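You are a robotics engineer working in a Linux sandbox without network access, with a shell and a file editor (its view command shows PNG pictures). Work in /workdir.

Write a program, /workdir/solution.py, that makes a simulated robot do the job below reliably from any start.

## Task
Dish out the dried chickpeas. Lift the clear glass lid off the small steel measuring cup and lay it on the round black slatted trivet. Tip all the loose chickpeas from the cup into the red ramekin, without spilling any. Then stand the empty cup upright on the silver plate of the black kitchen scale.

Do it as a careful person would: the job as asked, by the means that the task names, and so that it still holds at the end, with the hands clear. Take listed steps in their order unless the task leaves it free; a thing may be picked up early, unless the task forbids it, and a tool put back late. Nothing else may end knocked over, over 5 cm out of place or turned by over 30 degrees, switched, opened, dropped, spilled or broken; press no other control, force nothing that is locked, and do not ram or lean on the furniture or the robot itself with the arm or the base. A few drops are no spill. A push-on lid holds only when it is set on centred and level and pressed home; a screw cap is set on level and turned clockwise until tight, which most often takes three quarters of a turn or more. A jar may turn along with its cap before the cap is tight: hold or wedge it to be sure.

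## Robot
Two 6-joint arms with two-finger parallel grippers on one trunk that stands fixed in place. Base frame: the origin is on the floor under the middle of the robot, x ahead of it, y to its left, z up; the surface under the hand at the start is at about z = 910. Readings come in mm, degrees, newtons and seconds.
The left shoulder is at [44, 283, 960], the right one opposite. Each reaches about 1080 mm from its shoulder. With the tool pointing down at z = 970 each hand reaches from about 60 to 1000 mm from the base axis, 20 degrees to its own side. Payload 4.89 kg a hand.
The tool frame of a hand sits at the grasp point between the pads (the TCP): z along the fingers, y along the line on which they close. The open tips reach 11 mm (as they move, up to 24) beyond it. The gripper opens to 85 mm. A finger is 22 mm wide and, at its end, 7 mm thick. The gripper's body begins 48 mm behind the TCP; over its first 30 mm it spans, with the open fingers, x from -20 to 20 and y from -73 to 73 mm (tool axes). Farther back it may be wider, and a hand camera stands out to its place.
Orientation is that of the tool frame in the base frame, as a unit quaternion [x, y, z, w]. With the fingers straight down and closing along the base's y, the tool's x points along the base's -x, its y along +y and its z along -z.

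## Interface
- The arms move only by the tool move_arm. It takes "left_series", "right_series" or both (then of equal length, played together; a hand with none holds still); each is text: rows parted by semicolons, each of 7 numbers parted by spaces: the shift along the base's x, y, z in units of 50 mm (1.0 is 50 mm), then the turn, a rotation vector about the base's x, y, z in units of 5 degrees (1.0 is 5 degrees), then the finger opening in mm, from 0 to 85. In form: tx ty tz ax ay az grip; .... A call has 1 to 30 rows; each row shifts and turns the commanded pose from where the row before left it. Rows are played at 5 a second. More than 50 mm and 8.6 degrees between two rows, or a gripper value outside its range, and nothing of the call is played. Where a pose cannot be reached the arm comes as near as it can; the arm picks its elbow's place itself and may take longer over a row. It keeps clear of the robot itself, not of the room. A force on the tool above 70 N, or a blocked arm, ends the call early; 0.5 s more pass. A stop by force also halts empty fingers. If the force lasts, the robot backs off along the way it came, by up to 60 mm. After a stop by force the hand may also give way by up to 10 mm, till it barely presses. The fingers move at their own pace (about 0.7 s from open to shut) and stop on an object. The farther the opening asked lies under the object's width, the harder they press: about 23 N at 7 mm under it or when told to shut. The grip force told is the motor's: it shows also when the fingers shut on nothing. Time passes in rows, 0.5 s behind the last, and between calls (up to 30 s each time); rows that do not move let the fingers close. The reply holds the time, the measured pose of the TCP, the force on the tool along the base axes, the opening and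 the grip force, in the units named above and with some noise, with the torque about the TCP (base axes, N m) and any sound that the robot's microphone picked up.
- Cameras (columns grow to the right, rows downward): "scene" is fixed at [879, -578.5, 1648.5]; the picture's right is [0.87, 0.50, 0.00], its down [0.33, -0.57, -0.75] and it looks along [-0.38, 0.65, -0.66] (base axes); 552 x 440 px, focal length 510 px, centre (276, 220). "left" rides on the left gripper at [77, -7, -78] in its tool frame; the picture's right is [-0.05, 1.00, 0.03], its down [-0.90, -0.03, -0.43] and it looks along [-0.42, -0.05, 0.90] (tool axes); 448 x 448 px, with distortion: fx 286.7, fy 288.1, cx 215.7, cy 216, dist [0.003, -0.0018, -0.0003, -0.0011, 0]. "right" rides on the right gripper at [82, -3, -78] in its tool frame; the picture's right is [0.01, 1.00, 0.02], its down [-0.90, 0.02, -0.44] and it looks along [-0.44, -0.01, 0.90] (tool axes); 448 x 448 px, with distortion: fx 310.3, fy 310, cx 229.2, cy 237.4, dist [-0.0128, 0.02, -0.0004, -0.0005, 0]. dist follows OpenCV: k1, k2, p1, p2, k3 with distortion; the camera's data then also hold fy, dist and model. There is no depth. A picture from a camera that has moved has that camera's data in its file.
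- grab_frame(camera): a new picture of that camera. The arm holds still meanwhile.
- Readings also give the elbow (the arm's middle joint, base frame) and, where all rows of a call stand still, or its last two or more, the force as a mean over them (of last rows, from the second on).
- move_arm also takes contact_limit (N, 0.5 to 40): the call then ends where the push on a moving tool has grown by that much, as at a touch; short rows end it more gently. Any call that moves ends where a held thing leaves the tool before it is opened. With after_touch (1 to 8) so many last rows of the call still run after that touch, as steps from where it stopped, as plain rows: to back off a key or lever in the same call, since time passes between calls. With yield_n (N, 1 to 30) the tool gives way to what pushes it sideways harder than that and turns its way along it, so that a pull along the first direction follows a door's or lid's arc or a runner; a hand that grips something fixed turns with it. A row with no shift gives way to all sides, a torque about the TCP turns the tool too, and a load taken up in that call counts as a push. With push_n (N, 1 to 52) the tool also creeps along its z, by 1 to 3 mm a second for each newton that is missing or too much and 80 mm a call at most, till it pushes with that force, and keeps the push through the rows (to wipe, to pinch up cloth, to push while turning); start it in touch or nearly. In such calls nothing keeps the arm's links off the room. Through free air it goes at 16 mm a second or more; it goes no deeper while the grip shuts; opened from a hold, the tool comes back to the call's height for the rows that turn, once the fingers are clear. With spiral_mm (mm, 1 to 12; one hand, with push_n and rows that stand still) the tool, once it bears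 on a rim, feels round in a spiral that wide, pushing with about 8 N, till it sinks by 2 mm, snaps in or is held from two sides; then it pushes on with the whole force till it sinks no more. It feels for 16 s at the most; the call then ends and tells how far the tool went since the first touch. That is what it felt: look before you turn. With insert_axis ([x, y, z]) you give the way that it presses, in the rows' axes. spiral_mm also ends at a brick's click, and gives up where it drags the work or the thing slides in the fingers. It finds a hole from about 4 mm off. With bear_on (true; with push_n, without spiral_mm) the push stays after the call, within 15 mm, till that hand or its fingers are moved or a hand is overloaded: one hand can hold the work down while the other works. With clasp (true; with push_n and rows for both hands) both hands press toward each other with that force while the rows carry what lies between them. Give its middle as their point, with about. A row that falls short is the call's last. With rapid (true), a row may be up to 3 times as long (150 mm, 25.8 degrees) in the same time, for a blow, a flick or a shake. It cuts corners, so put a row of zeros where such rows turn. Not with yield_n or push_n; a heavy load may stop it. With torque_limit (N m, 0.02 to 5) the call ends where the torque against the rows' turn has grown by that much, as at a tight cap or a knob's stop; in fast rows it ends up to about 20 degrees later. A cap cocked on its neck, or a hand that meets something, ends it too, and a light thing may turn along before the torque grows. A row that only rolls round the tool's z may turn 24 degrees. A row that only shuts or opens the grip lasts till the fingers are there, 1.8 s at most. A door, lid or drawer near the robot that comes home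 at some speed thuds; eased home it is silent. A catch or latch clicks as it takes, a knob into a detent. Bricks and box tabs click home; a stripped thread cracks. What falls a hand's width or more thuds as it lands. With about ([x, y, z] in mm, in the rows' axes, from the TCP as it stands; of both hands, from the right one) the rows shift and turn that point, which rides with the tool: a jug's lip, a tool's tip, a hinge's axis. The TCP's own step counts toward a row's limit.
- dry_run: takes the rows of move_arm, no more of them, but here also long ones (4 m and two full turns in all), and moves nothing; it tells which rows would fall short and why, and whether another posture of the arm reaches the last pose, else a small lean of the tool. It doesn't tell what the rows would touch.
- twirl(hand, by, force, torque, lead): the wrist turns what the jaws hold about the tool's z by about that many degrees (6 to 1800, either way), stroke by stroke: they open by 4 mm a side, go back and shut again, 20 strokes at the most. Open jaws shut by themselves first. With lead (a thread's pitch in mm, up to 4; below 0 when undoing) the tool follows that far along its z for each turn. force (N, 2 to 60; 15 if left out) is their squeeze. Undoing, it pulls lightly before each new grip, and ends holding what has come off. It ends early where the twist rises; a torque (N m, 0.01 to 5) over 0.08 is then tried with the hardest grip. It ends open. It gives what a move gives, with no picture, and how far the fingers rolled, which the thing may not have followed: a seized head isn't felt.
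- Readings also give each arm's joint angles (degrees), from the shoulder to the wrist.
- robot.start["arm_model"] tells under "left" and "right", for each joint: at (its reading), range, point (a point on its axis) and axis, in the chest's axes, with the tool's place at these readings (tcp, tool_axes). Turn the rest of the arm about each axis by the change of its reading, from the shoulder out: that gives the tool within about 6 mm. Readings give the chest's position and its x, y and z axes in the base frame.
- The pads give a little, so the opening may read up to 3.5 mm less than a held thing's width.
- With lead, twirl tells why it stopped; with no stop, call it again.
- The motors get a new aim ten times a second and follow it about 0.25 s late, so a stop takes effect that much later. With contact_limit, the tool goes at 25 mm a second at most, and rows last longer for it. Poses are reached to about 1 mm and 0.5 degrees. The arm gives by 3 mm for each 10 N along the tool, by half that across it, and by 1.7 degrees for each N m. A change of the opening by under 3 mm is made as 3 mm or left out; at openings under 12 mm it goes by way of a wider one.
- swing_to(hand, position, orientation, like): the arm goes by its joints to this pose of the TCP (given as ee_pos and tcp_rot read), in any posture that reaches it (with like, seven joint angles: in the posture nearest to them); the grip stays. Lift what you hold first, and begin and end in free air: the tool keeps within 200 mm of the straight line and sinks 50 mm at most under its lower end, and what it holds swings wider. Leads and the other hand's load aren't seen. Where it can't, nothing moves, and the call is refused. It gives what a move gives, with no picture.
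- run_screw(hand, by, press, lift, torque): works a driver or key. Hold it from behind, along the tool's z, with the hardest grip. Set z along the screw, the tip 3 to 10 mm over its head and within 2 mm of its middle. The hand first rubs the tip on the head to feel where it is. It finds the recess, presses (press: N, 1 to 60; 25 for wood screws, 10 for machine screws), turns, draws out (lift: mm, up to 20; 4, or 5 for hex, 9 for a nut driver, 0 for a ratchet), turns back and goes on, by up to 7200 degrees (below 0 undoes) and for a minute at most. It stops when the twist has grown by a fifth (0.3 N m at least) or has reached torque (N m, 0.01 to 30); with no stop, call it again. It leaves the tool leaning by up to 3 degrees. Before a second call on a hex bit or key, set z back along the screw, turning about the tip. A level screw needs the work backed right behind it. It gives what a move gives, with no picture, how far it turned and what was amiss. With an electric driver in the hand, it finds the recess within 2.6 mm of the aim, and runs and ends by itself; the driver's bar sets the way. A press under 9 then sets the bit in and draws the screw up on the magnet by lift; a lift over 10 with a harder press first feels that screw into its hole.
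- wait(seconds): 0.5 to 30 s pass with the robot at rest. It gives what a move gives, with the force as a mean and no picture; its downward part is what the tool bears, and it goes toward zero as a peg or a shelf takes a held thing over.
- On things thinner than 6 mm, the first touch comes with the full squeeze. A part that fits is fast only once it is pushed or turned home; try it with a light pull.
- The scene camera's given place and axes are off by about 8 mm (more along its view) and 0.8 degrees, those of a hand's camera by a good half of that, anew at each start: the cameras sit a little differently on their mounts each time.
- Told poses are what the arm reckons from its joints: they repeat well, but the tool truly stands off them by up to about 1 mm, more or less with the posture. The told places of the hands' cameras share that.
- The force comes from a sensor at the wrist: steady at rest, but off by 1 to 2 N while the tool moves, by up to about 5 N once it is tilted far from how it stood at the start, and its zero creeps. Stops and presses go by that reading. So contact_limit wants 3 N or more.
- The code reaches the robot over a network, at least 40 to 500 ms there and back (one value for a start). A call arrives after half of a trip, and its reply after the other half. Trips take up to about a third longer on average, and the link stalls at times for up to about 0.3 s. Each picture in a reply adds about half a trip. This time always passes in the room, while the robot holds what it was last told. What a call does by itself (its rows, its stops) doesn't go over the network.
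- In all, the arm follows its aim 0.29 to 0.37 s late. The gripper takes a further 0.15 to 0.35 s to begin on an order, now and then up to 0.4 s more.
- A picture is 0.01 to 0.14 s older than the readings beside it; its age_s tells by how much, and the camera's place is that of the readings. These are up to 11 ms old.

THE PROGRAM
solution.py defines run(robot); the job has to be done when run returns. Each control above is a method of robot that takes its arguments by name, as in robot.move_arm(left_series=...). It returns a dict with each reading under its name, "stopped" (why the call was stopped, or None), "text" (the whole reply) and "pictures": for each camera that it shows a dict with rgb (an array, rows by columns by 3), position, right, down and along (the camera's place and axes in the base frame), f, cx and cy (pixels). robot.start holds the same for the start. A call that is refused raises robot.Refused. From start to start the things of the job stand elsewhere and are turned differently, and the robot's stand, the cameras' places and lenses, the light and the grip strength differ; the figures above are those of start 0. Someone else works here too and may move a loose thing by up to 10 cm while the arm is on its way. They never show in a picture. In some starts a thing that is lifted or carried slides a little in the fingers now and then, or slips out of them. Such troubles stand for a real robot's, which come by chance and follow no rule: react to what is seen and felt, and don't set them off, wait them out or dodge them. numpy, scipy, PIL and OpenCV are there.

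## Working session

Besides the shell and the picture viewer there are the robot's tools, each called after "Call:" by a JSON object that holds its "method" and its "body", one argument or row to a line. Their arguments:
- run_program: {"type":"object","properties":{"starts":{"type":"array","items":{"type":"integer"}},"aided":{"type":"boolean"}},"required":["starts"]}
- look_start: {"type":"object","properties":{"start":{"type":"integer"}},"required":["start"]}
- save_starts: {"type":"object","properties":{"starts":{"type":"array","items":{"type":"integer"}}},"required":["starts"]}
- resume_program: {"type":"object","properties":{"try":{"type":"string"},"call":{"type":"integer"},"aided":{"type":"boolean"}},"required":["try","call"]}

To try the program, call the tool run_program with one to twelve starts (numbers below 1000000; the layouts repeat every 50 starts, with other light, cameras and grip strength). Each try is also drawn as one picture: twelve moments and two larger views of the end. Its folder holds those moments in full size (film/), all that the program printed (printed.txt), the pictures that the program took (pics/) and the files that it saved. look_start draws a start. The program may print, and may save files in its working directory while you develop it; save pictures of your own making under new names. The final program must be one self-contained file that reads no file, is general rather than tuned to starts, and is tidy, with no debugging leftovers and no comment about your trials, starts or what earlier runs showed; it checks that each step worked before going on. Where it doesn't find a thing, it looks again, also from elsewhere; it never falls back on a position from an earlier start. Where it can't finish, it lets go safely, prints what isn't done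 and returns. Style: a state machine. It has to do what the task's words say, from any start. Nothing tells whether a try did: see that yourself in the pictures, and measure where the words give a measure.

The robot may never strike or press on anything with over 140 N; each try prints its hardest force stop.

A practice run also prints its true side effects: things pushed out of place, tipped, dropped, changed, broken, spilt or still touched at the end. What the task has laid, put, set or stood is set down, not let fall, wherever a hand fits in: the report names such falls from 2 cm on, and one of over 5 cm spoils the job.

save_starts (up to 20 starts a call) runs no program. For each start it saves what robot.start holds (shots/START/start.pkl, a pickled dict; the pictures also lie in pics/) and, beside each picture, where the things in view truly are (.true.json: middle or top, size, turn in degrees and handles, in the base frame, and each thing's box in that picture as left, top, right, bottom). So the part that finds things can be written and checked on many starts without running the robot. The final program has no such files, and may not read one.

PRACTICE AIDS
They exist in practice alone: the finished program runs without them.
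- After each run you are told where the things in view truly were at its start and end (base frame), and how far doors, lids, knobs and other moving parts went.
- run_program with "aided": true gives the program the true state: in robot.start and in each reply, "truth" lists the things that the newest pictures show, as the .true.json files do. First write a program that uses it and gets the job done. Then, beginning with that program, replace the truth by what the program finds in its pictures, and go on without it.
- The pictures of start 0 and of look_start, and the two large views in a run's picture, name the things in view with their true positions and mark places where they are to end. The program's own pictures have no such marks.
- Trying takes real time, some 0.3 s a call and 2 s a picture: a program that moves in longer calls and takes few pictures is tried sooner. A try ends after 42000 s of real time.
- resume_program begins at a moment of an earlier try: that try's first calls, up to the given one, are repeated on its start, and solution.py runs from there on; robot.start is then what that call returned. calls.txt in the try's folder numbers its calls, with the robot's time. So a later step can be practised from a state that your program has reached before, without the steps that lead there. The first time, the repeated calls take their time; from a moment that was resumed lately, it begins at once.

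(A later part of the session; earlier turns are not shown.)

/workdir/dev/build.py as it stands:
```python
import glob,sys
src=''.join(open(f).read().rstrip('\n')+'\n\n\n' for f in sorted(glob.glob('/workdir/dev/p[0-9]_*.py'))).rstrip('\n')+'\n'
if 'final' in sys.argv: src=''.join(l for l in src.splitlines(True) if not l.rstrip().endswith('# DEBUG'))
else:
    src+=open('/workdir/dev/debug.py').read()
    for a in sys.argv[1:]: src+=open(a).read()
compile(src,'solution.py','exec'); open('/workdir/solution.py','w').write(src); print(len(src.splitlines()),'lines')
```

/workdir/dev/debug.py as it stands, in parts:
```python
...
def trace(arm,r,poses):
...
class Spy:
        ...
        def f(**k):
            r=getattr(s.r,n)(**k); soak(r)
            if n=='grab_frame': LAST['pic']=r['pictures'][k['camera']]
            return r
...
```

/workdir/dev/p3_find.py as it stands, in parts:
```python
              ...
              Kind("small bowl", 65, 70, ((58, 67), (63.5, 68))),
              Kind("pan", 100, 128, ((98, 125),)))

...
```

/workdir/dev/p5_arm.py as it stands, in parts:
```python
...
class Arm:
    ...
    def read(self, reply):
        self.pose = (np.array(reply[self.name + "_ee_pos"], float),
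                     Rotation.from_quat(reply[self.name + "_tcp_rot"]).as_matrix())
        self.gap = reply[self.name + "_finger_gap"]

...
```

Call:
{"method": "run_program", "body": {
  "starts": [13],
  "aided": true
}}

```text
start 13: the program ran to its end; ended at 184 s after 95 calls; force stops 0; side effects: none; picture: runs/008_start13/film.png
truly, at the start (base frame, mm): glass jar lid middle [429.0, 34.0, 964.0], turned -86.0 degrees; trivet top [429.0, 203.0, 921.0], turned -3.0 degrees; measuring cup middle [432.0, -9.0, 929.0], turned -86.0 degrees; ramekin middle [643.0, 70.0, 926.0], turned -37.0 degrees; scale plate top [874.0, -56.0, 923.0], turned -95.0 degrees; coconut oil bowl middle [462.0, -205.0, 938.0], turned -86.0 degrees; ribbed glass bowl middle [561.0, -47.0, 948.0], turned -48.0 degrees; coconut oil lump middle [451.0, -193.0, 916.0]; trivet middle [429.0, 203.0, 912.0], turned -3.0 degrees; coconut oil lump middle [448.0, -225.0, 914.0]; coconut oil lump middle [485.0, -213.0, 916.0]; lavender bottle cap middle [462.0, -320.0, 964.0], turned -17.0 degrees; coconut oil lump middle [476.0, -229.0, 915.0]; lavender oil bottle middle [462.0, -320.0, 935.0], turned -17.0 degrees; shea butter bowl middle [605.0, -259.0, 938.0], turned -76.0 degrees
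truly, at the end (base frame, mm): glass jar lid middle [431.0, 203.0, 930.0], turned -86.0 degrees; trivet top [429.0, 203.0, 921.0], turned -3.0 degrees; measuring cup middle [868.0, -98.0, 949.0], turned -99.0 degrees; ramekin middle [643.0, 70.0, 926.0], turned -37.0 degrees; scale plate top [874.0, -56.0, 923.0], turned -95.0 degrees; lavender bottle cap middle [462.0, -320.0, 964.0], turned -17.0 degrees; pot holder middle [412.0, 498.0, 909.0], turned -97.0 degrees; tea tree bottle cap middle [552.0, -374.0, 964.0], turned -67.0 degrees; lavender oil bottle middle [462.0, -320.0, 935.0], turned -17.0 degrees; teaspoon middle [414.0, -610.0, 911.0], turned 79.0 degrees; tea tree oil bottle middle [552.0, -374.0, 935.0], turned -67.0 degrees; spoon middle [496.0, -606.0, 912.0], turned 67.0 degrees; hot plate dial middle [627.0, 379.0, 971.0], turned to 0.0 degrees (shut 0.0, open 165.0); coconut oil bowl middle [462.0, -205.0, 938.0], turned -86.0 degrees; timer dial middle [589.0, -636.0, 951.0], turned to 0.0 degrees (shut 0.0, open 355.0); coconut oil lump middle [476.0, -229.0, 915.0]
truly, parts that move: hot plate dial turns from 0 (shut) to 165 (open) degrees: 0 at the start, 0 to 0 on the way, 0 at the end; scale tare button slides from 0 (shut) to 2 (open) mm: -0 at the start, -0 to -0 on the way, -0 at the end; scale power button slides from 0 (shut) to 2 (open) mm: -0 at the start, -0 to -0 on the way, -0 at the end; timer dial turns from 0 (shut) to 355 (open) degrees: 0 at the start, 0 to 0 on the way, 0 at the end; top island chest drawer slides from 0 (shut) to 475 (open) mm: 0 at the start, 0 to 0 on the way, 0 at the end
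The job is done.
```

```bash
cd /workdir; tail -n +32 runs/008_start13/trace.txt | cut -c1-170 | grep -v "^  shot [0-9]*$"
```

```text
  seen scale [874.5 -57.4 903.7] size 1.00 lean 0.00 yaw 0.00 score 0.81 ERR [ 0.5 -1.4  0.2]
  seen trivet [430.  202.4 903.7] size 1.00 lean 0.00 yaw 0.00 score 0.54 ERR [ 1.  -0.6  0.7]
  seen ramekin [644.   71.  903.7] size 1.00 lean 0.00 yaw 0.00 score 0.58 ERR [1.  1.  0.8]
  seen lid [429.   33.5 955.7] size 1.01 lean 0.00 yaw 0.00 score 0.50 ERR [ 0.  -0.5  0.2]
STATE decide
STATE take_lid
travel 0 54.51
  l 56.80 11 [ 431.   37. 1049.] err 0.91 gap 85.30 F [0.3, -0.3, 0.2]   
travel 0 50.76
  l 63.40 29 [ 428.   28. 1049.] err 1.70 gap 85.30 F [0.0, 0.0, 0.3]   
  seen lid [429.4  33.6 955.7] size 1.00 lean 0.00 yaw 0.00 score 0.48 looks 3.69 second 0.00 ERR [ 0.4 -0.4  0.2]
  seen lid [429.4  33.5 955.8] size 1.00 lean 1.41 yaw 0.00 score 0.49 ERR [ 0.4 -0.2  0.3]
choice take the lid 6 10.30 10.30
travel 0 18.11
  l 67.80 16 [ 429.   34. 1005.] err 0.64 gap 85.30 F [0.1, 0.2, 0.2]   
  seen lid [429.8  33.5 955.7] size 1.00 lean 0.00 yaw 0.00 score 0.48 looks 3.25 second 0.23 ERR [ 0.8 -0.5  0.2]
  l 71.60 17 [430.  33. 973.] err 6.80 gap 85.30 F [0.4, -0.1, 0.5]  stopped in row 15 (left hand): the force on the tool changed by as muc 
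lid touch True [ 0.1 -0.1 -0.2]
  l 72.70 2 [430.  33. 976.] err 0.22 gap 85.30 F [0.2, -0.4, 0.0]   
  l 74.40 2 [430.  33. 976.] err 0.10 gap 79.20 F [0.3, -0.3, 0.2]   
  l 76.10 5 [ 429.   34. 1001.] err 0.54 gap 79.20 F [0.3, 0.3, -2.2]  inhand [ 0.   0.4 11.7] tilt 0  
STATE decide
STATE lay_lid
travel 0 23.22
  l 79.20 12 [ 463.  199. 1036.] err 0.49 gap 79.20 F [-0.1, -0.5, -2.1]  inhand [ 0.7 -0.2 11.6] tilt 0  
  seen trivet [431.5 203.1 903.7] size 1.01 lean 0.00 yaw 0.00 score 0.49 looks 2.06 second 0.00 ERR [2.5 0.1 0.8]
travel 0 42.99
  l 81.30 6 [431. 203. 987.] err 0.67 gap 79.20 F [0.2, -0.1, -1.8]  inhand [-0.  -0.2 11.8] tilt 0  
  seen trivet [431.8 203.1 903.7] size 1.01 lean 0.00 yaw 0.00 score 0.50 looks 1.95 second 0.00 ERR [2.8 0.1 0.9]
  l 82.70 3 [431. 203. 960.] err 0.50 gap 79.20 F [0.2, -0.3, -1.6]  inhand [ 0.3  0.2 11.8] tilt 0  
  l 85.70 15 [432. 203. 942.] err 9.32 gap 79.20 F [0.3, -0.5, -1.8]  inhand [ 0.5  0.1 12.2] tilt 0 stopped in row 12 (left hand): the force on the tool changed by as mu
set True [0.1 0.1 0.3]
  l 87.00 2 [432. 203. 942.] err 0.10 gap 85.30 F [0.2, -0.5, 0.2]   
  l 88.50 4 [431. 203. 986.] err 1.04 gap 85.30 F [0.2, -0.3, 0.3]   
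STATE check_lid
travel 0 33.31
  l 90.20 5 [ 411.  201. 1049.] err 0.66 gap 85.30 F [0.0, -0.3, -0.1]   
  seen trivet [431.3 203.3 903.7] size 1.01 lean 0.00 yaw 0.00 score 0.54 looks 1.35 second 0.00 ERR [2.3 0.3 0.8]
travel 0 65.58
  l 91.90 4 [ 428.  203. 1030.] err 0.76 gap 85.30 F [-0.2, -0.2, 0.5]   
travel 0 61.15
  l 95.90 16 [ 432.  200. 1030.] err 0.42 gap 85.30 F [0.3, -0.4, -0.1]   
  seen lid [431.6 203.8 921.7] size 0.99 lean 0.00 yaw 0.00 score 0.32 looks 3.83 second 0.00 ERR [0.6 0.8 0.1]
STATE decide
STATE take_cup
  l 100.20 16 [ 350.  459. 1240.] err 0.88 gap 85.30 F [0.5, -0.3, 0.1]   
travel 0 77.20
  r 104.10 16 [ 432.   13. 1076.] err 0.60 gap 85.30 F [0.1, -0.5, -0.2]   
travel 0 60.93
  r 107.10 11 [ 392.  -25. 1057.] err 1.05 gap 85.30 F [-0.7, 0.4, 0.4]   
  seen cup [428.8  32.7 903.7] size 0.99 lean 0.00 yaw 0.00 score 0.61 looks 1.22 second 0.46 ERR [-0.3 -0.7  0.5]
  seen cup [428.8  32.7 903.7] size 0.99 lean 0.00 yaw -85.50 score 0.61 ERR [-0.3 -0.7  0.5]
choice take the cup 6 -3.71 -3.71
travel 1 21.02
  r 109.50 7 [421.  -3. 976.] err 1.04 gap 85.30 F [0.2, 0.5, 1.0]   
  seen cup [429.2  32.8 903.7] size 1.00 lean 0.00 yaw 0.00 score 0.61 looks 1.18 second 0.00 ERR [ 0.1 -0.6  0.6]
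  r 112.50 11 [429.  33. 950.] err 0.55 gap 85.30 F [-0.3, 0.1, 1.0]   
  r 114.00 2 [429.  33. 950.] err 0.32 gap 79.50 F [0.2, 0.3, 2.1]   
  r 116.30 8 [ 429.   33. 1013.] err 1.20 gap 79.50 F [-0.2, 0.6, -0.3]  inhand [-40.5  11.3 -19. ] tilt 0  
STATE decide
STATE pour
travel 4 20.46
  r 120.00 15 [ 585.  -64. 1062.] err 1.10 gap 79.50 F [-0.3, 0.5, -0.1]  inhand [-40.2  11.4 -19.8] tilt 0  
  shot 25 held [-0.1 -0.4  7.5] [-0.5 -0.2] 0.40
  seen ramekin [642.5  70.8 903.7] size 1.00 lean 0.00 yaw 0.00 score 0.48 looks 1.46 second 0.00 ERR [-0.5  0.8  0.7]
choice pour 50 16.99 17.10
plan (array([140]), array([0]), array([-20]))
travel 3 9.24
  r 124.70 18 [ 683.   37. 1012.] err 0.99 gap 79.50 F [0.8, 0.9, -2.6]  inhand [-41.3  11.7 -18.7] tilt 0  
  r 128.00 13 [ 674.   45. 1005.] err 0.64 gap 79.50 F [-0.2, -0.5, -1.4]  inhand [-41.1  12.4 -19.3] tilt 61  
  shot 26 held [-0.2  0.   6.5] [-2.   0.2] 0.39
  seen ramekin [644.7  69.2 903.7] size 1.03 lean 0.00 yaw 0.00 score 0.52 looks 2.08 second 0.00 ERR [ 1.7 -0.8  1.4]
  r 131.70 14 [664.  52. 999.] err 0.49 gap 79.50 F [-0.4, -0.9, -0.7]  inhand [-41.1  11.7 -18.7] tilt 86  
  shot 27 held [-0.4 -0.1  6.4] [-2.3  0.5] 0.29
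  r 138.30 29 [648.  66. 995.] err 0.97 gap 79.50 F [-0.1, -1.3, -0.8]  inhand [-40.8  11.2 -19.3] tilt 117  
  shot 28 held [-0.6 -0.2  6.8] [-1.2  0.2] 0.39
left over 0.00
  r 144.00 16 [ 681.   39. 1013.] err 0.75 gap 79.20 F [0.3, 0.1, -1.6]  inhand [-41.   12.7 -18. ] tilt 45  
  shot 29 held [-0.4 -0.4  7.8] [-1.  -0.3] 0.29
arrived 5948.46
  r 147.20 11 [ 686.   35. 1012.] err 0.39 gap 79.20 F [1.4, 0.7, -2.4]  inhand [-41.1  13.6 -18.3] tilt 0  
STATE decide
STATE stand_cup
travel 0 15.96
  r 152.20 21 [ 756. -182. 1039.] err 1.60 gap 79.20 F [-0.3, 0.4, 0.6]  inhand [-40.6  12.4 -18.2] tilt 1  
  shot 30 held [-0.2 -0.3  8. ] [-2.6  0. ] 0.27
  seen scale [874.1 -57.4 903.7] size 1.00 lean 0.00 yaw 0.00 score 0.73 looks 1.35 second 0.00 ERR [ 0.1 -1.4  0.2]
choice stand the cup on the scale 8 26.31 30.70
travel 0 28.93
  r 154.90 9 [ 832. -130.  997.] err 0.66 gap 78.90 F [-0.4, 0.4, 0.1]  inhand [-41.4  14.7 -18.3] tilt 1  
  shot 31 held [-1.7 -0.5  7.6] [-3.4 -0.9] 0.27
  seen scale [874.9 -56.8 903.7] size 0.99 lean 0.00 yaw 0.00 score 0.68 looks 1.32 second 0.00 ERR [ 0.9 -0.8 -0. ]
travel 0 17.11
  r 157.30 8 [874. -56. 985.] err 0.72 gap 78.90 F [-0.4, 0.5, 0.5]  inhand [-41.2  14.3 -18. ] tilt 1  
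  r 160.10 15 [875. -56. 970.] err 11.59 gap 78.90 F [0.0, 0.0, 1.1]  inhand [-41.8  14.3 -17.3] tilt 1 stopped in row 11 (right hand): the force on the tool changed by a
set True [0.2 0.4 2.6]
  r 161.60 2 [874. -56. 970.] err 0.17 gap 85.30 F [-0.1, 0.6, 1.4]   
  r 163.70 7 [ 863.  -76. 1019.] err 0.39 gap 85.30 F [-0.3, 0.3, 1.2]   
STATE check_cup
travel 0 30.03
  r 165.30 5 [ 836. -118. 1039.] err 0.41 gap 85.30 F [0.0, 0.3, 1.3]   
  seen cup [873.6 -57.5 923.2] size 1.03 lean 0.00 yaw 0.00 score 0.55 looks 1.18 second 0.00 ERR [-1.  -1.5  0.9]
STATE decide
STATE review
STATE check_lid
  r 170.40 21 [ 349. -459. 1240.] err 1.17 gap 85.30 F [-0.5, -0.3, -0.6]   
travel 0 71.28
  l 173.50 12 [ 411.  202. 1048.] err 0.40 gap 85.30 F [0.1, 0.1, 0.2]   
  seen trivet [430.9 203.2 903.7] size 1.01 lean 0.00 yaw 0.00 score 0.55 looks 1.42 second 0.00 ERR [1.9 0.2 0.8]
travel 0 65.28
  l 175.20 4 [ 429.  204. 1030.] err 0.98 gap 85.30 F [-0.1, 0.2, 0.4]   
travel 0 61.25
  l 179.20 16 [ 433.  201. 1029.] err 0.64 gap 85.30 F [0.0, 0.0, 0.4]   
  seen lid [431.6 204.2 921.7] size 0.99 lean 0.00 yaw 0.00 score 0.33 looks 3.78 second 0.21 ERR [0.6 1.2 0.1]
STATE finish
  l 183.60 16 [ 350.  459. 1241.] err 1.85 gap 85.30 F [0.5, 0.1, -0.2]   
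others [('pan', array([763., 444., 904.]), 0.57), ('large bowl', array([562., -48., 904.]), 0.5), ('small bowl', array([ 462., -205.,  904.]), 0.46), ('small bowl', array
```

```bash
cd /workdir; sed -i 's|Kind("pan", 100, 128, ((98, 125),))|Kind("pan", 100, 130, ((98, 127.5),), least=0.35)|' dev/p3_find.py; python dev/build.py
cat > dev/summ.py <<'E'
import sys,glob,re,numpy as np
np.set_printoptions(suppress=True,linewidth=200,precision=2)
runs=sorted([r for p in sys.argv[1:] for r in glob.glob(f'/workdir/runs/{p}_*')],key=lambda r:int(r.split('start')[1])); K={}
for r in runs:
    t=open(r+'/trace.txt').read(); f=lambda p:[float(x) for x in re.findall(p,t)]
    print(r.split('/')[-1],'gaps',[round(x) for x in f(r'choice \D+ \d+ (\S+)')],'trav',min(f(r'travel \d+ (\S+)') or [0]),'left',[round(x) for x in f(r'left over (\S+)')],'arr',[round(x) for x in f(r'arrived (\S+)')],'set',f(r'set \w+ \[.* (\S+) *\]'),'oth',''.join(x[0] for x in re.findall(r"\('(pan|large|small)",t)),re.findall(r'(?:TROUBLE|not spotted) (.*)',t),[m for m in re.findall(r'MOVED (.*?) yaw',t)])
    for m in re.finditer(r'seen (\w+) .*size (\S+) .* score (\S+) looks (\S+) second (\S+)(?: ERR \[(.*)\])?',t):
        e=np.array(m[6].split(),float) if m[6] else np.zeros(3)
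        K.setdefault(m[1],[]).append([float(m[2]),float(m[3]),float(m[4]),float(m[3])-float(m[5]),np.hypot(*e[:2]),abs(e[2])])
for k,v in K.items(): print(k,'min size/score/looks/lead',np.min(v,0)[:4],'max size/exy/ez',np.max(v,0)[[0,4,5]])
E
```

```text
1134 lines
```

Call:
{"method": "run_program", "body": {
  "starts": [0,4,11,12,14,15,16,17,18,19,51,52],
  "aided": true
}}

```text
start 0: the program ran to its end; ended at 207 s after 95 calls; force stops 0; side effects: none; picture: runs/009_start0/film.png
truly, at the start (base frame, mm): glass jar lid middle [420.0, 16.0, 971.0], turned -86.0 degrees; trivet top [414.0, 167.0, 928.0], turned -171.0 degrees; measuring cup middle [423.0, -26.0, 936.0], turned -86.0 degrees; ramekin middle [676.0, 144.0, 933.0], turned 147.0 degrees; scale plate top [848.0, -45.0, 930.0], turned -87.0 degrees; coconut oil bowl middle [451.0, -222.0, 944.0], turned -86.0 degrees; ribbed glass bowl middle [554.0, -79.0, 955.0], turned -42.0 degrees; coconut oil lump middle [440.0, -210.0, 923.0]; coconut oil lump middle [437.0, -243.0, 921.0]; trivet middle [414.0, 167.0, 919.0], turned -171.0 degrees; coconut oil lump middle [475.0, -231.0, 923.0]; coconut oil lump middle [465.0, -247.0, 922.0]; lavender bottle cap middle [466.0, -346.0, 971.0], turned -124.0 degrees; hot plate dial middle [621.0, 361.0, 978.0], turned to 0.0 degrees (shut 0.0, open 165.0); lavender oil bottle middle [466.0, -346.0, 942.0], turned -124.0 degrees; shea butter bowl middle [594.0, -278.0, 944.0], turned -76.0 degrees
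truly, at the end (base frame, mm): glass jar lid middle [414.0, 167.0, 937.0], turned -86.0 degrees; trivet top [414.0, 167.0, 928.0], turned -171.0 degrees; measuring cup middle [839.0, -84.0, 956.0], turned -103.0 degrees; ramekin middle [676.0, 144.0, 933.0], turned 147.0 degrees; lavender bottle cap middle [466.0, -346.0, 971.0], turned -124.0 degrees; tea tree bottle cap middle [500.0, -391.0, 971.0], turned -70.0 degrees; pot holder middle [409.0, 457.0, 916.0], turned -87.0 degrees; lavender oil bottle middle [466.0, -346.0, 942.0], turned -124.0 degrees; tea tree oil bottle middle [500.0, -391.0, 942.0], turned -70.0 degrees; teaspoon middle [398.0, -632.0, 917.0], turned 80.0 degrees; spoon middle [475.0, -611.0, 919.0], turned 73.0 degrees; hot plate dial middle [621.0, 361.0, 978.0], turned to 0.0 degrees (shut 0.0, open 165.0); coconut oil bowl middle [451.0, -222.0, 944.0], turned -86.0 degrees; coconut oil lump middle [437.0, -243.0, 921.0]; coconut oil lump middle [465.0, -247.0, 922.0]; timer dial middle [575.0, -655.0, 958.0], turned to 0.0 degrees (shut 0.0, open 355.0)
truly, parts that move: hot plate dial turns from 0 (shut) to 165 (open) degrees: 0 at the start, 0 to 0 on the way, 0 at the end; scale power button slides from 0 (shut) to 2 (open) mm: -0 at the start, -0 to -0 on the way, -0 at the end; scale tare button slides from 0 (shut) to 2 (open) mm: -0 at the start, -0 to -0 on the way, -0 at the end; timer dial turns from 0 (shut) to 355 (open) degrees: 0 at the start, 0 to 0 on the way, 0 at the end
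The job is done.

start 4: the program ran to its end; ended at 198 s after 95 calls; force stops 0; side effects: none; picture: runs/009_start4/film.png
truly, at the start (base frame, mm): glass jar lid middle [441.0, -33.0, 975.0], turned -86.0 degrees; trivet top [464.0, 211.0, 932.0], turned -91.0 degrees; measuring cup middle [444.0, -75.0, 940.0], turned -86.0 degrees; ramekin middle [623.0, 103.0, 937.0], turned 120.0 degrees; scale plate top [875.0, -89.0, 934.0], turned -75.0 degrees; trivet middle [464.0, 211.0, 923.0], turned -91.0 degrees; coconut oil bowl middle [472.0, -272.0, 948.0], turned -86.0 degrees; coconut oil lump middle [461.0, -260.0, 927.0]; lavender bottle cap middle [484.0, -371.0, 975.0], turned -27.0 degrees; coconut oil lump middle [457.0, -292.0, 925.0]; coconut oil lump middle [495.0, -280.0, 927.0]; hot plate dial middle [642.0, 311.0, 982.0], turned to 0.0 degrees (shut 0.0, open 165.0); coconut oil lump middle [485.0, -297.0, 926.0]; ribbed glass bowl middle [610.0, -173.0, 959.0], turned -97.0 degrees
truly, at the end (base frame, mm): glass jar lid middle [464.0, 211.0, 941.0], turned -86.0 degrees; trivet top [464.0, 211.0, 932.0], turned -91.0 degrees; measuring cup middle [854.0, -126.0, 960.0], turned -121.0 degrees; ramekin middle [623.0, 103.0, 937.0], turned 120.0 degrees; scale plate top [875.0, -89.0, 934.0], turned -75.0 degrees; lavender bottle cap middle [484.0, -371.0, 975.0], turned -27.0 degrees; tea tree bottle cap middle [535.0, -384.0, 975.0], turned -84.0 degrees; pot holder middle [442.0, 448.0, 920.0], turned -135.0 degrees; lavender oil bottle middle [484.0, -371.0, 946.0], turned -27.0 degrees; tea tree oil bottle middle [535.0, -384.0, 946.0], turned -84.0 degrees; coconut oil bowl middle [472.0, -272.0, 948.0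], turned -86.0 degrees; coconut oil lump middle [457.0, -292.0, 925.0]; coconut oil lump middle [485.0, -297.0, 926.0]; spoon middle [499.0, -634.0, 923.0], turned 77.0 degrees; coconut oil lump middle [461.0, -260.0, 927.0]; coconut oil lump middle [495.0, -280.0, 927.0]
truly, parts that move: hot plate dial turns from 0 (shut) to 165 (open) degrees: 0 at the start, 0 to 0 on the way, 0 at the end; scale power button slides from 0 (shut) to 2 (open) mm: -0 at the start, -0 to -0 on the way, -0 at the end; scale tare button slides from 0 (shut) to 2 (open) mm: -0 at the start, -0 to -0 on the way, -0 at the end; top island chest drawer slides from 0 (shut) to 475 (open) mm: 0 at the start, 0 to 0 on the way, 0 at the end
The job is done.

start 11: the program ran to its end; ended at 305 s after 118 calls; force stops 0; side effects: none; picture: runs/009_start11/film.png
truly, at the start (base frame, mm): glass jar lid middle [453.0, 40.0, 975.0], turned -85.0 degrees; trivet top [460.0, 268.0, 932.0], turned -173.0 degrees; measuring cup middle [457.0, -2.0, 940.0], turned -85.0 degrees; ramekin middle [693.0, 168.0, 937.0], turned -136.0 degrees; scale plate top [873.0, -2.0, 934.0], turned -75.0 degrees; coconut oil bowl middle [487.0, -198.0, 949.0], turned -85.0 degrees; lavender bottle cap middle [537.0, -275.0, 975.0], turned -67.0 degrees; coconut oil lump middle [476.0, -186.0, 927.0]; coconut oil lump middle [511.0, -206.0, 927.0]; coconut oil lump middle [473.0, -219.0, 925.0]; coconut oil lump middle [501.0, -223.0, 926.0]; ribbed glass bowl middle [636.0, -92.0, 959.0], turned -56.0 degrees; lavender oil bottle middle [537.0, -275.0, 946.0], turned -67.0 degrees; tea tree bottle cap middle [528.0, -331.0, 975.0], turned -104.0 degrees; shea butter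 bowl middle [630.0, -252.0, 949.0], turned -75.0 degrees; tea tree oil bottle middle [528.0, -331.0, 946.0], turned -104.0 degrees
truly, at the end (base frame, mm): glass jar lid middle [460.0, 267.0, 941.0], turned -84.0 degrees; trivet top [460.0, 268.0, 932.0], turned -173.0 degrees; measuring cup middle [598.0, 65.0, 940.0], turned -108.0 degrees; ramekin middle [693.0, 168.0, 937.0], turned -136.0 degrees; scale plate top [873.0, -2.0, 934.0], turned -75.0 degrees; tea tree bottle cap middle [528.0, -331.0, 975.0], turned -104.0 degrees; pot holder middle [451.0, 564.0, 920.0], turned -115.0 degrees; teaspoon middle [450.0, -622.0, 921.0], turned 75.0 degrees; spoon middle [512.0, -561.0, 923.0], turned 84.0 degrees; tea tree oil bottle middle [528.0, -331.0, 946.0], turned -104.0 degrees; lavender bottle cap middle [537.0, -275.0, 975.0], turned -67.0 degrees; trivet middle [460.0, 268.0, 923.0], turned -173.0 degrees; lavender oil bottle middle [537.0, -275.0, 946.0], turned -67.0 degrees; hot plate dial middle [650.0, 387.0, 982.0], turned to 0.0 degrees (shut 0.0, open 165.0); coconut oil lump middle [473.0, -219.0, 925.0]; coconut oil bowl middle [487.0, -198.0, 949.0], turned -85.0 degrees
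truly, parts that move: scale power button slides from 0 (shut) to 2 (open) mm: -0 at the start, -0 to -0 on the way, -0 at the end; scale tare button slides from 0 (shut) to 2 (open) mm: -0 at the start, -0 to -0 on the way, -0 at the end; hot plate dial turns from 0 (shut) to 165 (open) degrees: 0 at the start, 0 to 0 on the way, 0 at the end
take_lid: the lid slipped out of the fingers
pour: the right arm fell short
pour: the right arm fell short
pour: the right arm fell short
pour: there is no room to pour
pour: the right arm fell short
pour: there is no room to pour
Not done: tipping the chickpeas into the ramekin; standing the cup on the scale.

start 12: the program ran to its end; ended at 211 s after 112 calls; force stops 0; side effects: none; picture: runs/009_start12/film.png
truly, at the start (base frame, mm): glass jar lid middle [417.0, -15.0, 970.0], turned -90.0 degrees; trivet top [461.0, 262.0, 927.0], turned -177.0 degrees; measuring cup middle [417.0, -58.0, 935.0], turned -90.0 degrees; ramekin middle [618.0, 147.0, 932.0], turned 91.0 degrees; scale plate top [856.0, -91.0, 929.0], turned -75.0 degrees; coconut oil bowl middle [432.0, -256.0, 944.0], turned -90.0 degrees; lavender bottle cap middle [476.0, -336.0, 970.0], turned -71.0 degrees; ribbed glass bowl middle [598.0, -153.0, 954.0], turned -79.0 degrees; coconut oil lump middle [422.0, -243.0, 922.0]; trivet middle [461.0, 262.0, 918.0], turned -177.0 degrees; coconut oil lump middle [455.0, -265.0, 922.0]; coconut oil lump middle [417.0, -275.0, 920.0]; coconut oil lump middle [444.0, -281.0, 921.0]; lavender oil bottle middle [476.0, -336.0, 941.0], turned -71.0 degrees; tea tree bottle cap middle [441.0, -394.0, 970.0], turned -142.0 degrees; shea butter bowl middle [571.0, -321.0, 944.0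], turned -80.0 degrees
truly, at the end (base frame, mm): glass jar lid middle [463.0, 261.0, 936.0], turned -91.0 degrees; trivet top [461.0, 262.0, 927.0], turned -177.0 degrees; measuring cup middle [834.0, -128.0, 955.0], turned -121.0 degrees; ramekin middle [618.0, 147.0, 932.0], turned 91.0 degrees; scale plate top [856.0, -91.0, 929.0], turned -75.0 degrees; tea tree bottle cap middle [441.0, -394.0, 970.0], turned -142.0 degrees; lavender bottle cap middle [476.0, -336.0, 970.0], turned -71.0 degrees; tea tree oil bottle middle [441.0, -394.0, 941.0], turned -142.0 degrees; pot holder middle [464.0, 497.0, 915.0], turned -90.0 degrees; lavender oil bottle middle [476.0, -336.0, 941.0], turned -71.0 degrees; coconut oil bowl middle [432.0, -256.0, 944.0], turned -90.0 degrees; spoon middle [450.0, -641.0, 918.0], turned 92.0 degrees; coconut oil lump middle [417.0, -275.0, 920.0]; coconut oil lump middle [444.0, -281.0, 921.0]; teaspoon middle [362.0, -675.0, 916.0], turned 70.0 degrees; coconut oil lump middle [455.0, -265.0, 922.0]
truly, parts that move: scale power button slides from 0 (shut) to 2 (open) mm: -0 at the start, -0 to -0 on the way, -0 at the end; scale tare button slides from 0 (shut) to 2 (open) mm: -0 at the start, -0 to -0 on the way, -0 at the end; hot plate dial turns from 0 (shut) to 165 (open) degrees: 0 at the start, 0 to 0 on the way, 0 at the end; top island chest drawer slides from 0 (shut) to 475 (open) mm: 0 at the start, 0 to 0 on the way, 0 at the end
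survey: the left arm fell short
The job is done.

start 14: the program ran to its end; ended at 211 s after 107 calls; force stops 0; side effects: none; picture: runs/009_start14/film.png
truly, at the start (base frame, mm): glass jar lid middle [463.0, -101.0, 964.0], turned -96.0 degrees; trivet top [522.0, 142.0, 921.0], turned -121.0 degrees; measuring cup middle [458.0, -143.0, 929.0], turned -96.0 degrees; ramekin middle [648.0, -76.0, 926.0], turned 91.0 degrees; scale plate top [903.0, -230.0, 923.0], turned -108.0 degrees; lavender bottle cap middle [486.0, -426.0, 964.0], turned -78.0 degrees; tea tree bottle cap middle [451.0, -446.0, 964.0], turned -96.0 degrees; trivet middle [522.0, 142.0, 912.0], turned -121.0 degrees; coconut oil bowl middle [451.0, -341.0, 938.0], turned -96.0 degrees; ribbed glass bowl middle [565.0, -250.0, 948.0], turned -120.0 degrees; coconut oil lump middle [443.0, -328.0, 916.0]; coconut oil lump middle [473.0, -354.0, 916.0]; lavender oil bottle middle [486.0, -426.0, 935.0], turned -78.0 degrees; coconut oil lump middle [460.0, -368.0, 915.0]; coconut oil lump middle [434.0, -359.0, 914.0]; tea tree oil bottle middle [451.0, -446.0, 935.0], turned -96.0 degrees
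truly, at the end (base frame, mm): glass jar lid middle [523.0, 141.0, 930.0], turned -97.0 degrees; trivet top [522.0, 142.0, 921.0], turned -121.0 degrees; measuring cup middle [882.0, -265.0, 949.0], turned -121.0 degrees; ramekin middle [648.0, -76.0, 926.0], turned 91.0 degrees; scale plate top [903.0, -230.0, 923.0], turned -108.0 degrees; tea tree bottle cap middle [451.0, -446.0, 964.0], turned -96.0 degrees; lavender bottle cap middle [486.0, -426.0, 964.0], turned -78.0 degrees; tea tree oil bottle middle [451.0, -446.0, 935.0], turned -96.0 degrees; lavender oil bottle middle [486.0, -426.0, 935.0], turned -78.0 degrees; coconut oil bowl middle [451.0, -341.0, 938.0], turned -96.0 degrees; coconut oil lump middle [434.0, -359.0, 914.0]; coconut oil lump middle [460.0, -368.0, 915.0]; coconut oil lump middle [443.0, -328.0, 916.0]; coconut oil lump middle [473.0, -354.0, 916.0]; shea butter bowl middle [582.0, -421.0, 938.0], turned -86.0 degrees; shea butter lump middle [567.0, -426.0, 917.0]
truly, parts that move: hot plate dial turns from 0 (shut) to 165 (open) degrees: 0 at the start, 0 to 0 on the way, 0 at the end; scale power button slides from 0 (shut) to 2 (open) mm: -0 at the start, -0 to -0 on the way, -0 at the end; scale tare button slides from 0 (shut) to 2 (open) mm: -0 at the start, -0 to -0 on the way, -0 at the end
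take_cup: the cup slipped out of the fingers
The job is done.

start 15: the program ran to its end; ended at 186 s after 95 calls; force stops 0; side effects: none; picture: runs/009_start15/film.png
truly, at the start (base frame, mm): glass jar lid middle [420.0, 36.0, 976.0], turned -87.0 degrees; trivet top [400.0, 272.0, 933.0], turned -21.0 degrees; measuring cup middle [422.0, -6.0, 941.0], turned -87.0 degrees; ramekin middle [639.0, 56.0, 938.0], turned -10.0 degrees; scale plate top [874.0, -26.0, 935.0], turned -76.0 degrees; lavender bottle cap middle [471.0, -299.0, 976.0], turned -85.0 degrees; tea tree bottle cap middle [506.0, -329.0, 976.0], turned -117.0 degrees; lavender oil bottle middle [471.0, -299.0, 947.0], turned -85.0 degrees; shea butter bowl middle [589.0, -262.0, 950.0], turned -77.0 degrees; tea tree oil bottle middle [506.0, -329.0, 947.0], turned -117.0 degrees; coconut oil bowl middle [447.0, -204.0, 950.0], turned -87.0 degrees; shea butter lump middle [575.0, -269.0, 929.0]; coconut oil lump middle [461.0, -228.0, 927.0]; shea butter lump middle [572.0, -246.0, 926.0]; coconut oil lump middle [471.0, -212.0, 928.0]; shea butter lump middle [608.0, -251.0, 930.0]
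truly, at the end (base frame, mm): glass jar lid middle [401.0, 272.0, 942.0], turned -87.0 degrees; trivet top [400.0, 272.0, 933.0], turned -21.0 degrees; measuring cup middle [850.0, -60.0, 961.0], turned -124.0 degrees; ramekin middle [639.0, 56.0, 938.0], turned -10.0 degrees; scale plate top [874.0, -26.0, 935.0], turned -76.0 degrees; lavender bottle cap middle [471.0, -299.0, 976.0], turned -85.0 degrees; tea tree bottle cap middle [506.0, -329.0, 976.0], turned -117.0 degrees; pot holder middle [430.0, 533.0, 921.0], turned -94.0 degrees; spoon middle [453.0, -560.0, 924.0], turned 88.0 degrees; teaspoon middle [404.0, -609.0, 922.0], turned 88.0 degrees; lavender oil bottle middle [471.0, -299.0, 947.0], turned -85.0 degrees; tea tree oil bottle middle [506.0, -329.0, 947.0], turned -117.0 degrees; trivet middle [400.0, 272.0, 924.0], turned -21.0 degrees; hot plate dial middle [627.0, 376.0, 983.0], turned to 0.0 degrees (shut 0.0, open 165.0); timer dial middle [564.0, -638.0, 963.0], turned to 0.0 degrees (shut 0.0, open 355.0); coconut oil bowl middle [447.0, -204.0, 950.0], turned -87.0 degrees
truly, parts that move: scale power button slides from 0 (shut) to 2 (open) mm: -0 at the start, -0 to -0 on the way, -0 at the end; scale tare button slides from 0 (shut) to 2 (open) mm: -0 at the start, -0 to -0 on the way, -0 at the end; hot plate dial turns from 0 (shut) to 165 (open) degrees: 0 at the start, 0 to 0 on the way, 0 at the end; timer dial turns from 0 (shut) to 355 (open) degrees: 0 at the start, 0 to 0 on the way, 0 at the end; top island chest drawer slides from 0 (shut) to 475 (open) mm: 0 at the start, 0 to 0 on the way, 0 at the end
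The job is done.

start 16: the program ran to its end; ended at 239 s after 107 calls; force stops 0; side effects: none; picture: runs/009_start16/film.png
truly, at the start (base frame, mm): glass jar lid middle [469.0, -94.0, 973.0], turned -92.0 degrees; trivet top [473.0, 135.0, 931.0], turned -26.0 degrees; measuring cup middle [468.0, -136.0, 939.0], turned -92.0 degrees; ramekin middle [789.0, -35.0, 936.0], turned -3.0 degrees; scale plate top [887.0, -217.0, 932.0], turned -73.0 degrees; trivet middle [473.0, 135.0, 922.0], turned -26.0 degrees; coconut oil bowl middle [477.0, -335.0, 947.0], turned -92.0 degrees; coconut oil lump middle [467.0, -322.0, 926.0]
truly, at the end (base frame, mm): glass jar lid middle [474.0, 135.0, 939.0], turned -92.0 degrees; trivet top [473.0, 135.0, 931.0], turned -26.0 degrees; measuring cup middle [865.0, -252.0, 958.0], turned -122.0 degrees; ramekin middle [789.0, -35.0, 936.0], turned -3.0 degrees; scale plate top [887.0, -217.0, 932.0], turned -73.0 degrees; tea tree bottle cap middle [467.0, -460.0, 973.0], turned -105.0 degrees; lavender bottle cap middle [526.0, -441.0, 973.0], turned -56.0 degrees; tea tree oil bottle middle [467.0, -460.0, 944.0], turned -105.0 degrees; coconut oil bowl middle [477.0, -335.0, 947.0], turned -92.0 degrees; lavender oil bottle middle [526.0, -441.0, 944.0], turned -56.0 degrees; coconut oil lump middle [461.0, -354.0, 924.0]; coconut oil lump middle [488.0, -361.0, 924.0]; coconut oil lump middle [467.0, -322.0, 926.0]; coconut oil lump middle [499.0, -345.0, 925.0]; pot holder middle [535.0, 437.0, 919.0], turned -82.0 degrees; shea butter bowl middle [613.0, -404.0, 947.0], turned -82.0 degrees
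truly, parts that move: scale power button slides from 0 (shut) to 2 (open) mm: -0 at the start, -0 to -0 on the way, -0 at the end; hot plate dial turns from 0 (shut) to 165 (open) degrees: 0 at the start, 0 to 0 on the way, 0 at the end; scale tare button slides from 0 (shut) to 2 (open) mm: -0 at the start, -0 to -0 on the way, -0 at the end
take_cup: the cup slipped out of the fingers
The job is done.

start 17: the program ran to its end; ended at 215 s after 96 calls; force stops 0; side effects: none; picture: runs/009_start17/film.png
truly, at the start (base frame, mm): glass jar lid middle [461.0, -2.0, 974.0], turned -91.0 degrees; trivet top [489.0, 216.0, 931.0], turned 107.0 degrees; measuring cup middle [461.0, -45.0, 939.0], turned -91.0 degrees; ramekin middle [730.0, 64.0, 936.0], turned -62.0 degrees; scale plate top [913.0, -98.0, 933.0], turned -98.0 degrees; trivet middle [489.0, 216.0, 922.0], turned 107.0 degrees; coconut oil bowl middle [474.0, -243.0, 948.0], turned -91.0 degrees; coconut oil lump middle [464.0, -230.0, 926.0]; coconut oil lump middle [459.0, -262.0, 924.0]; lavender bottle cap middle [517.0, -324.0, 974.0], turned -72.0 degrees; hot plate dial middle [687.0, 326.0, 981.0], turned to 0.0 degrees (shut 0.0, open 165.0); coconut oil lump middle [497.0, -253.0, 926.0]; ribbed glass bowl middle [596.0, -142.0, 958.0], turned -86.0 degrees; coconut oil lump middle [486.0, -269.0, 925.0]; lavender oil bottle middle [517.0, -324.0, 945.0], turned -72.0 degrees; tea tree bottle cap middle [549.0, -399.0, 974.0], turned -108.0 degrees
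truly, at the end (base frame, mm): glass jar lid middle [491.0, 216.0, 940.0], turned -91.0 degrees; trivet top [489.0, 216.0, 931.0], turned 107.0 degrees; measuring cup middle [890.0, -133.0, 959.0], turned -122.0 degrees; ramekin middle [730.0, 64.0, 936.0], turned -62.0 degrees; scale plate top [913.0, -98.0, 933.0], turned -98.0 degrees; tea tree bottle cap middle [549.0, -399.0, 974.0], turned -108.0 degrees; lavender bottle cap middle [517.0, -324.0, 974.0], turned -72.0 degrees; pot holder middle [504.0, 520.0, 919.0], turned -117.0 degrees; tea tree oil bottle middle [549.0, -399.0, 945.0], turned -108.0 degrees; lavender oil bottle middle [517.0, -324.0, 945.0], turned -72.0 degrees; teaspoon middle [400.0, -662.0, 920.0], turned 69.0 degrees; spoon middle [450.0, -642.0, 922.0], turned 59.0 degrees; coconut oil bowl middle [474.0, -243.0, 948.0], turned -91.0 degrees; coconut oil lump middle [459.0, -262.0, 924.0]; coconut oil lump middle [486.0, -269.0, 925.0]; coconut oil lump middle [497.0, -253.0, 926.0]
truly, parts that move: hot plate dial turns from 0 (shut) to 165 (open) degrees: 0 at the start, 0 to 0 on the way, 0 at the end; scale power button slides from 0 (shut) to 2 (open) mm: -0 at the start, -0 to -0 on the way, -0 at the end; scale tare button slides from 0 (shut) to 2 (open) mm: -0 at the start, -0 to -0 on the way, -0 at the end; top island chest drawer slides from 0 (shut) to 475 (open) mm: 0 at the start, 0 to 0 on the way, 0 at the end
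survey: the right arm fell short
The job is done.

start 18: the program ran to its end; ended at 189 s after 95 calls; force stops 0; side effects: none; picture: runs/009_start18/film.png
truly, at the start (base frame, mm): glass jar lid middle [432.0, -48.0, 970.0], turned -92.0 degrees; trivet top [445.0, 228.0, 928.0], turned 106.0 degrees; measuring cup middle [431.0, -91.0, 936.0], turned -92.0 degrees; ramekin middle [615.0, 97.0, 933.0], turned -109.0 degrees; scale plate top [842.0, -138.0, 929.0], turned -81.0 degrees; coconut oil bowl middle [441.0, -289.0, 944.0], turned -92.0 degrees; coconut oil lump middle [431.0, -276.0, 923.0]; ribbed glass bowl middle [569.0, -187.0, 955.0], turned -98.0 degrees; coconut oil lump middle [425.0, -308.0, 921.0]; trivet middle [445.0, 228.0, 919.0], turned 106.0 degrees; coconut oil lump middle [463.0, -299.0, 922.0]; coconut oil lump middle [452.0, -315.0, 921.0]; lavender bottle cap middle [456.0, -411.0, 971.0], turned -20.0 degrees
truly, at the end (base frame, mm): glass jar lid middle [445.0, 228.0, 936.0], turned -93.0 degrees; trivet top [445.0, 228.0, 928.0], turned 106.0 degrees; measuring cup middle [820.0, -173.0, 955.0], turned -122.0 degrees; ramekin middle [615.0, 97.0, 933.0], turned -109.0 degrees; scale plate top [842.0, -138.0, 929.0], turned -81.0 degrees; lavender bottle cap middle [456.0, -411.0, 971.0], turned -20.0 degrees; tea tree bottle cap middle [495.0, -433.0, 971.0], turned -63.0 degrees; lavender oil bottle middle [456.0, -411.0, 942.0], turned -20.0 degrees; tea tree oil bottle middle [495.0, -433.0, 942.0], turned -63.0 degrees; coconut oil bowl middle [441.0, -289.0, 944.0], turned -92.0 degrees; pot holder middle [495.0, 479.0, 916.0], turned -109.0 degrees; coconut oil lump middle [425.0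, -308.0, 921.0]; coconut oil lump middle [452.0, -315.0, 921.0]; coconut oil lump middle [463.0, -299.0, 922.0]; coconut oil lump middle [431.0, -276.0, 923.0]; lotion jar lid middle [572.0, -611.0, 957.0], turned -39.0 degrees
truly, parts that move: hot plate dial turns from 0 (shut) to 165 (open) degrees: 0 at the start, 0 to 0 on the way, 0 at the end; scale power button slides from 0 (shut) to 2 (open) mm: -0 at the start, -0 to -0 on the way, -0 at the end; scale tare button slides from 0 (shut) to 2 (open) mm: -0 at the start, -0 to -0 on the way, -0 at the end
The job is done.

start 19: the program ran to its end; ended at 190 s after 105 calls; force stops 0; side effects: measuring cup was dropped, not set down; picture: runs/009_start19/film.png
truly, at the start (base frame, mm): glass jar lid middle [482.0, 5.0, 979.0], turned -89.0 degrees; trivet top [512.0, 229.0, 936.0], turned -66.0 degrees; measuring cup middle [483.0, -37.0, 944.0], turned -89.0 degrees; ramekin middle [840.0, 90.0, 941.0], turned 10.0 degrees; scale plate top [922.0, -60.0, 938.0], turned -91.0 degrees; coconut oil bowl middle [503.0, -235.0, 952.0], turned -89.0 degrees; ribbed glass bowl middle [633.0, -93.0, 963.0], turned -145.0 degrees; coconut oil lump middle [493.0, -223.0, 931.0]; trivet middle [512.0, 229.0, 927.0], turned -66.0 degrees; coconut oil lump middle [526.0, -244.0, 931.0]; coconut oil lump middle [488.0, -255.0, 929.0]; lavender bottle cap middle [549.0, -314.0, 979.0], turned -70.0 degrees; coconut oil lump middle [516.0, -260.0, 930.0]; hot plate dial middle [696.0, 341.0, 986.0], turned to 0.0 degrees (shut 0.0, open 165.0); lavender oil bottle middle [549.0, -314.0, 950.0], turned -70.0 degrees; tea tree bottle cap middle [556.0, -371.0, 979.0], turned -129.0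 degrees
truly, at the end (base frame, mm): glass jar lid middle [514.0, 229.0, 945.0], turned -87.0 degrees; trivet top [512.0, 229.0, 936.0], turned -66.0 degrees; measuring cup middle [733.0, -83.0, 944.0], turned -88.0 degrees; ramekin middle [840.0, 90.0, 941.0], turned 10.0 degrees; scale plate top [922.0, -60.0, 938.0], turned -91.0 degrees; tea tree bottle cap middle [556.0, -371.0, 979.0], turned -129.0 degrees; pot holder middle [498.0, 521.0, 924.0], turned -111.0 degrees; lavender bottle cap middle [549.0, -314.0, 979.0], turned -70.0 degrees; tea tree oil bottle middle [556.0, -371.0, 950.0], turned -129.0 degrees; teaspoon middle [444.0, -656.0, 925.0], turned 71.0 degrees; spoon middle [511.0, -623.0, 927.0], turned 84.0 degrees; lavender oil bottle middle [549.0, -314.0, 950.0], turned -70.0 degrees; coconut oil bowl middle [503.0, -235.0, 952.0], turned -89.0 degrees; coconut oil lump middle [516.0, -260.0, 930.0]; coconut oil lump middle [493.0, -223.0, 931.0]; coconut oil lump middle [526.0, -244.0, 931.0]
truly, parts that move: hot plate dial turns from 0 (shut) to 165 (open) degrees: 0 at the start, 0 to 0 on the way, 0 at the end; scale power button slides from 0 (shut) to 2 (open) mm: -0 at the start, -0 to -0 on the way, -0 at the end; scale tare button slides from 0 (shut) to 2 (open) mm: -0 at the start, -0 to -0 on the way, -0 at the end
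take_cup: the cup slipped out of the fingers
pour: the cup slipped out of the fingers
take_cup: there is no room to take the cup
take_cup: there is no room to take the cup
take_cup: there is no room to take the cup
take_cup: there is no room to take the cup
take_cup: there is no room to take the cup
Not done: tipping the chickpeas into the ramekin; standing the cup on the scale.

start 51: the program ran to its end; ended at 198 s after 95 calls; force stops 0; side effects: none; picture: runs/009_start51/film.png
truly, at the start (base frame, mm): glass jar lid middle [449.0, -69.0, 973.0], turned -90.0 degrees; trivet top [435.0, 100.0, 931.0], turned -165.0 degrees; measuring cup middle [449.0, -111.0, 939.0], turned -90.0 degrees; ramekin middle [673.0, 66.0, 936.0], turned 104.0 degrees; scale plate top [861.0, -175.0, 932.0], turned -87.0 degrees; ribbed glass bowl middle [596.0, -197.0, 958.0], turned -58.0 degrees; coconut oil bowl middle [464.0, -309.0, 947.0], turned -90.0 degrees; trivet middle [435.0, 100.0, 922.0], turned -165.0 degrees; coconut oil lump middle [453.0, -296.0, 925.0]; coconut oil lump middle [486.0, -319.0, 925.0]; lavender bottle cap middle [490.0, -400.0, 973.0], turned -77.0 degrees; coconut oil lump middle [448.0, -328.0, 924.0]; coconut oil lump middle [475.0, -334.0, 924.0]; hot plate dial middle [673.0, 261.0, 980.0], turned to 0.0 degrees (shut 0.0, open 165.0); lavender oil bottle middle [490.0, -400.0, 944.0], turned -77.0 degrees; pot holder middle [472.0, 393.0, 919.0], turned -120.0 degrees
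truly, at the end (base frame, mm): glass jar lid middle [436.0, 98.0, 939.0], turned -90.0 degrees; trivet top [435.0, 100.0, 931.0], turned -165.0 degrees; measuring cup middle [839.0, -210.0, 958.0], turned -122.0 degrees; ramekin middle [673.0, 66.0, 936.0], turned 104.0 degrees; scale plate top [861.0, -175.0, 932.0], turned -87.0 degrees; lavender bottle cap middle [490.0, -400.0, 973.0], turned -77.0 degrees; tea tree bottle cap middle [550.0, -485.0, 973.0], turned -146.0 degrees; lavender oil bottle middle [490.0, -400.0, 944.0], turned -77.0 degrees; coconut oil bowl middle [464.0, -309.0, 947.0], turned -90.0 degrees; pot holder middle [472.0, 393.0, 919.0], turned -120.0 degrees; coconut oil lump middle [448.0, -328.0, 924.0]; coconut oil lump middle [475.0, -334.0, 924.0]; tea tree oil bottle middle [550.0, -485.0, 944.0], turned -146.0 degrees; coconut oil lump middle [453.0, -296.0, 925.0]; coconut oil lump middle [486.0, -319.0, 925.0]; teaspoon middle [393.0, -703.0, 920.0], turned 79.0 degrees
truly, parts that move: hot plate dial turns from 0 (shut) to 165 (open) degrees: 0 at the start, 0 to 0 on the way, 0 at the end; scale power button slides from 0 (shut) to 2 (open) mm: -0 at the start, -0 to -0 on the way, -0 at the end; scale tare button slides from 0 (shut) to 2 (open) mm: -0 at the start, -0 to -0 on the way, -0 at the end; top island chest drawer slides from 0 (shut) to 475 (open) mm: 0 at the start, 0 to 0 on the way, 0 at the end
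The job is done.

start 52: the program ran to its end; ended at 213 s after 107 calls; force stops 0; side effects: none; picture: runs/009_start52/film.png
truly, at the start (base frame, mm): glass jar lid middle [489.0, -66.0, 965.0], turned -93.0 degrees; trivet top [523.0, 90.0, 922.0], turned -179.0 degrees; measuring cup middle [486.0, -108.0, 930.0], turned -93.0 degrees; ramekin middle [722.0, 57.0, 927.0], turned 83.0 degrees; scale plate top [927.0, -215.0, 924.0], turned -102.0 degrees; trivet middle [523.0, 90.0, 913.0], turned -179.0 degrees; coconut oil bowl middle [491.0, -307.0, 939.0], turned -93.0 degrees; coconut oil lump middle [481.0, -294.0, 917.0]; lavender bottle cap middle [530.0, -390.0, 965.0], turned -74.0 degrees; coconut oil lump middle [474.0, -325.0, 915.0]; ribbed glass bowl middle [648.0, -212.0, 949.0], turned -106.0 degrees; coconut oil lump middle [513.0, -318.0, 917.0]; coconut oil lump middle [501.0, -333.0, 916.0]; hot plate dial middle [730.0, 251.0, 972.0], turned to 0.0 degrees (shut 0.0, open 165.0); lavender oil bottle middle [530.0, -390.0, 936.0], turned -74.0 degrees; pot holder middle [548.0, 372.0, 910.0], turned -121.0 degrees
truly, at the end (base frame, mm): glass jar lid middle [524.0, 90.0, 931.0], turned -99.0 degrees; trivet top [523.0, 90.0, 922.0], turned -179.0 degrees; measuring cup middle [899.0, -245.0, 950.0], turned -130.0 degrees; ramekin middle [722.0, 57.0, 927.0], turned 83.0 degrees; scale plate top [927.0, -215.0, 924.0], turned -102.0 degrees; tea tree bottle cap middle [530.0, -455.0, 965.0], turned -57.0 degrees; lavender bottle cap middle [530.0, -390.0, 965.0], turned -74.0 degrees; tea tree oil bottle middle [530.0, -455.0, 936.0], turned -57.0 degrees; lavender oil bottle middle [530.0, -390.0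, 936.0], turned -74.0 degrees; coconut oil bowl middle [491.0, -307.0, 939.0], turned -93.0 degrees; coconut oil lump middle [474.0, -325.0, 915.0]; coconut oil lump middle [501.0, -333.0, 916.0]; coconut oil lump middle [481.0, -294.0, 917.0]; coconut oil lump middle [513.0, -318.0, 917.0]; pot holder middle [548.0, 372.0, 910.0], turned -121.0 degrees; spoon middle [453.0, -697.0, 913.0], turned 71.0 degrees
truly, parts that move: hot plate dial turns from 0 (shut) to 165 (open) degrees: 0 at the start, 0 to 0 on the way, 0 at the end; scale power button slides from 0 (shut) to 2 (open) mm: -0 at the start, -0 to -0 on the way, -0 at the end; scale tare button slides from 0 (shut) to 2 (open) mm: -0 at the start, -0 to -0 on the way, -0 at the end; top island chest drawer slides from 0 (shut) to 475 (open) mm: 0 at the start, 0 to 0 on the way, 0 at the end
take_cup: the cup slipped out of the fingers
The job is done.
```

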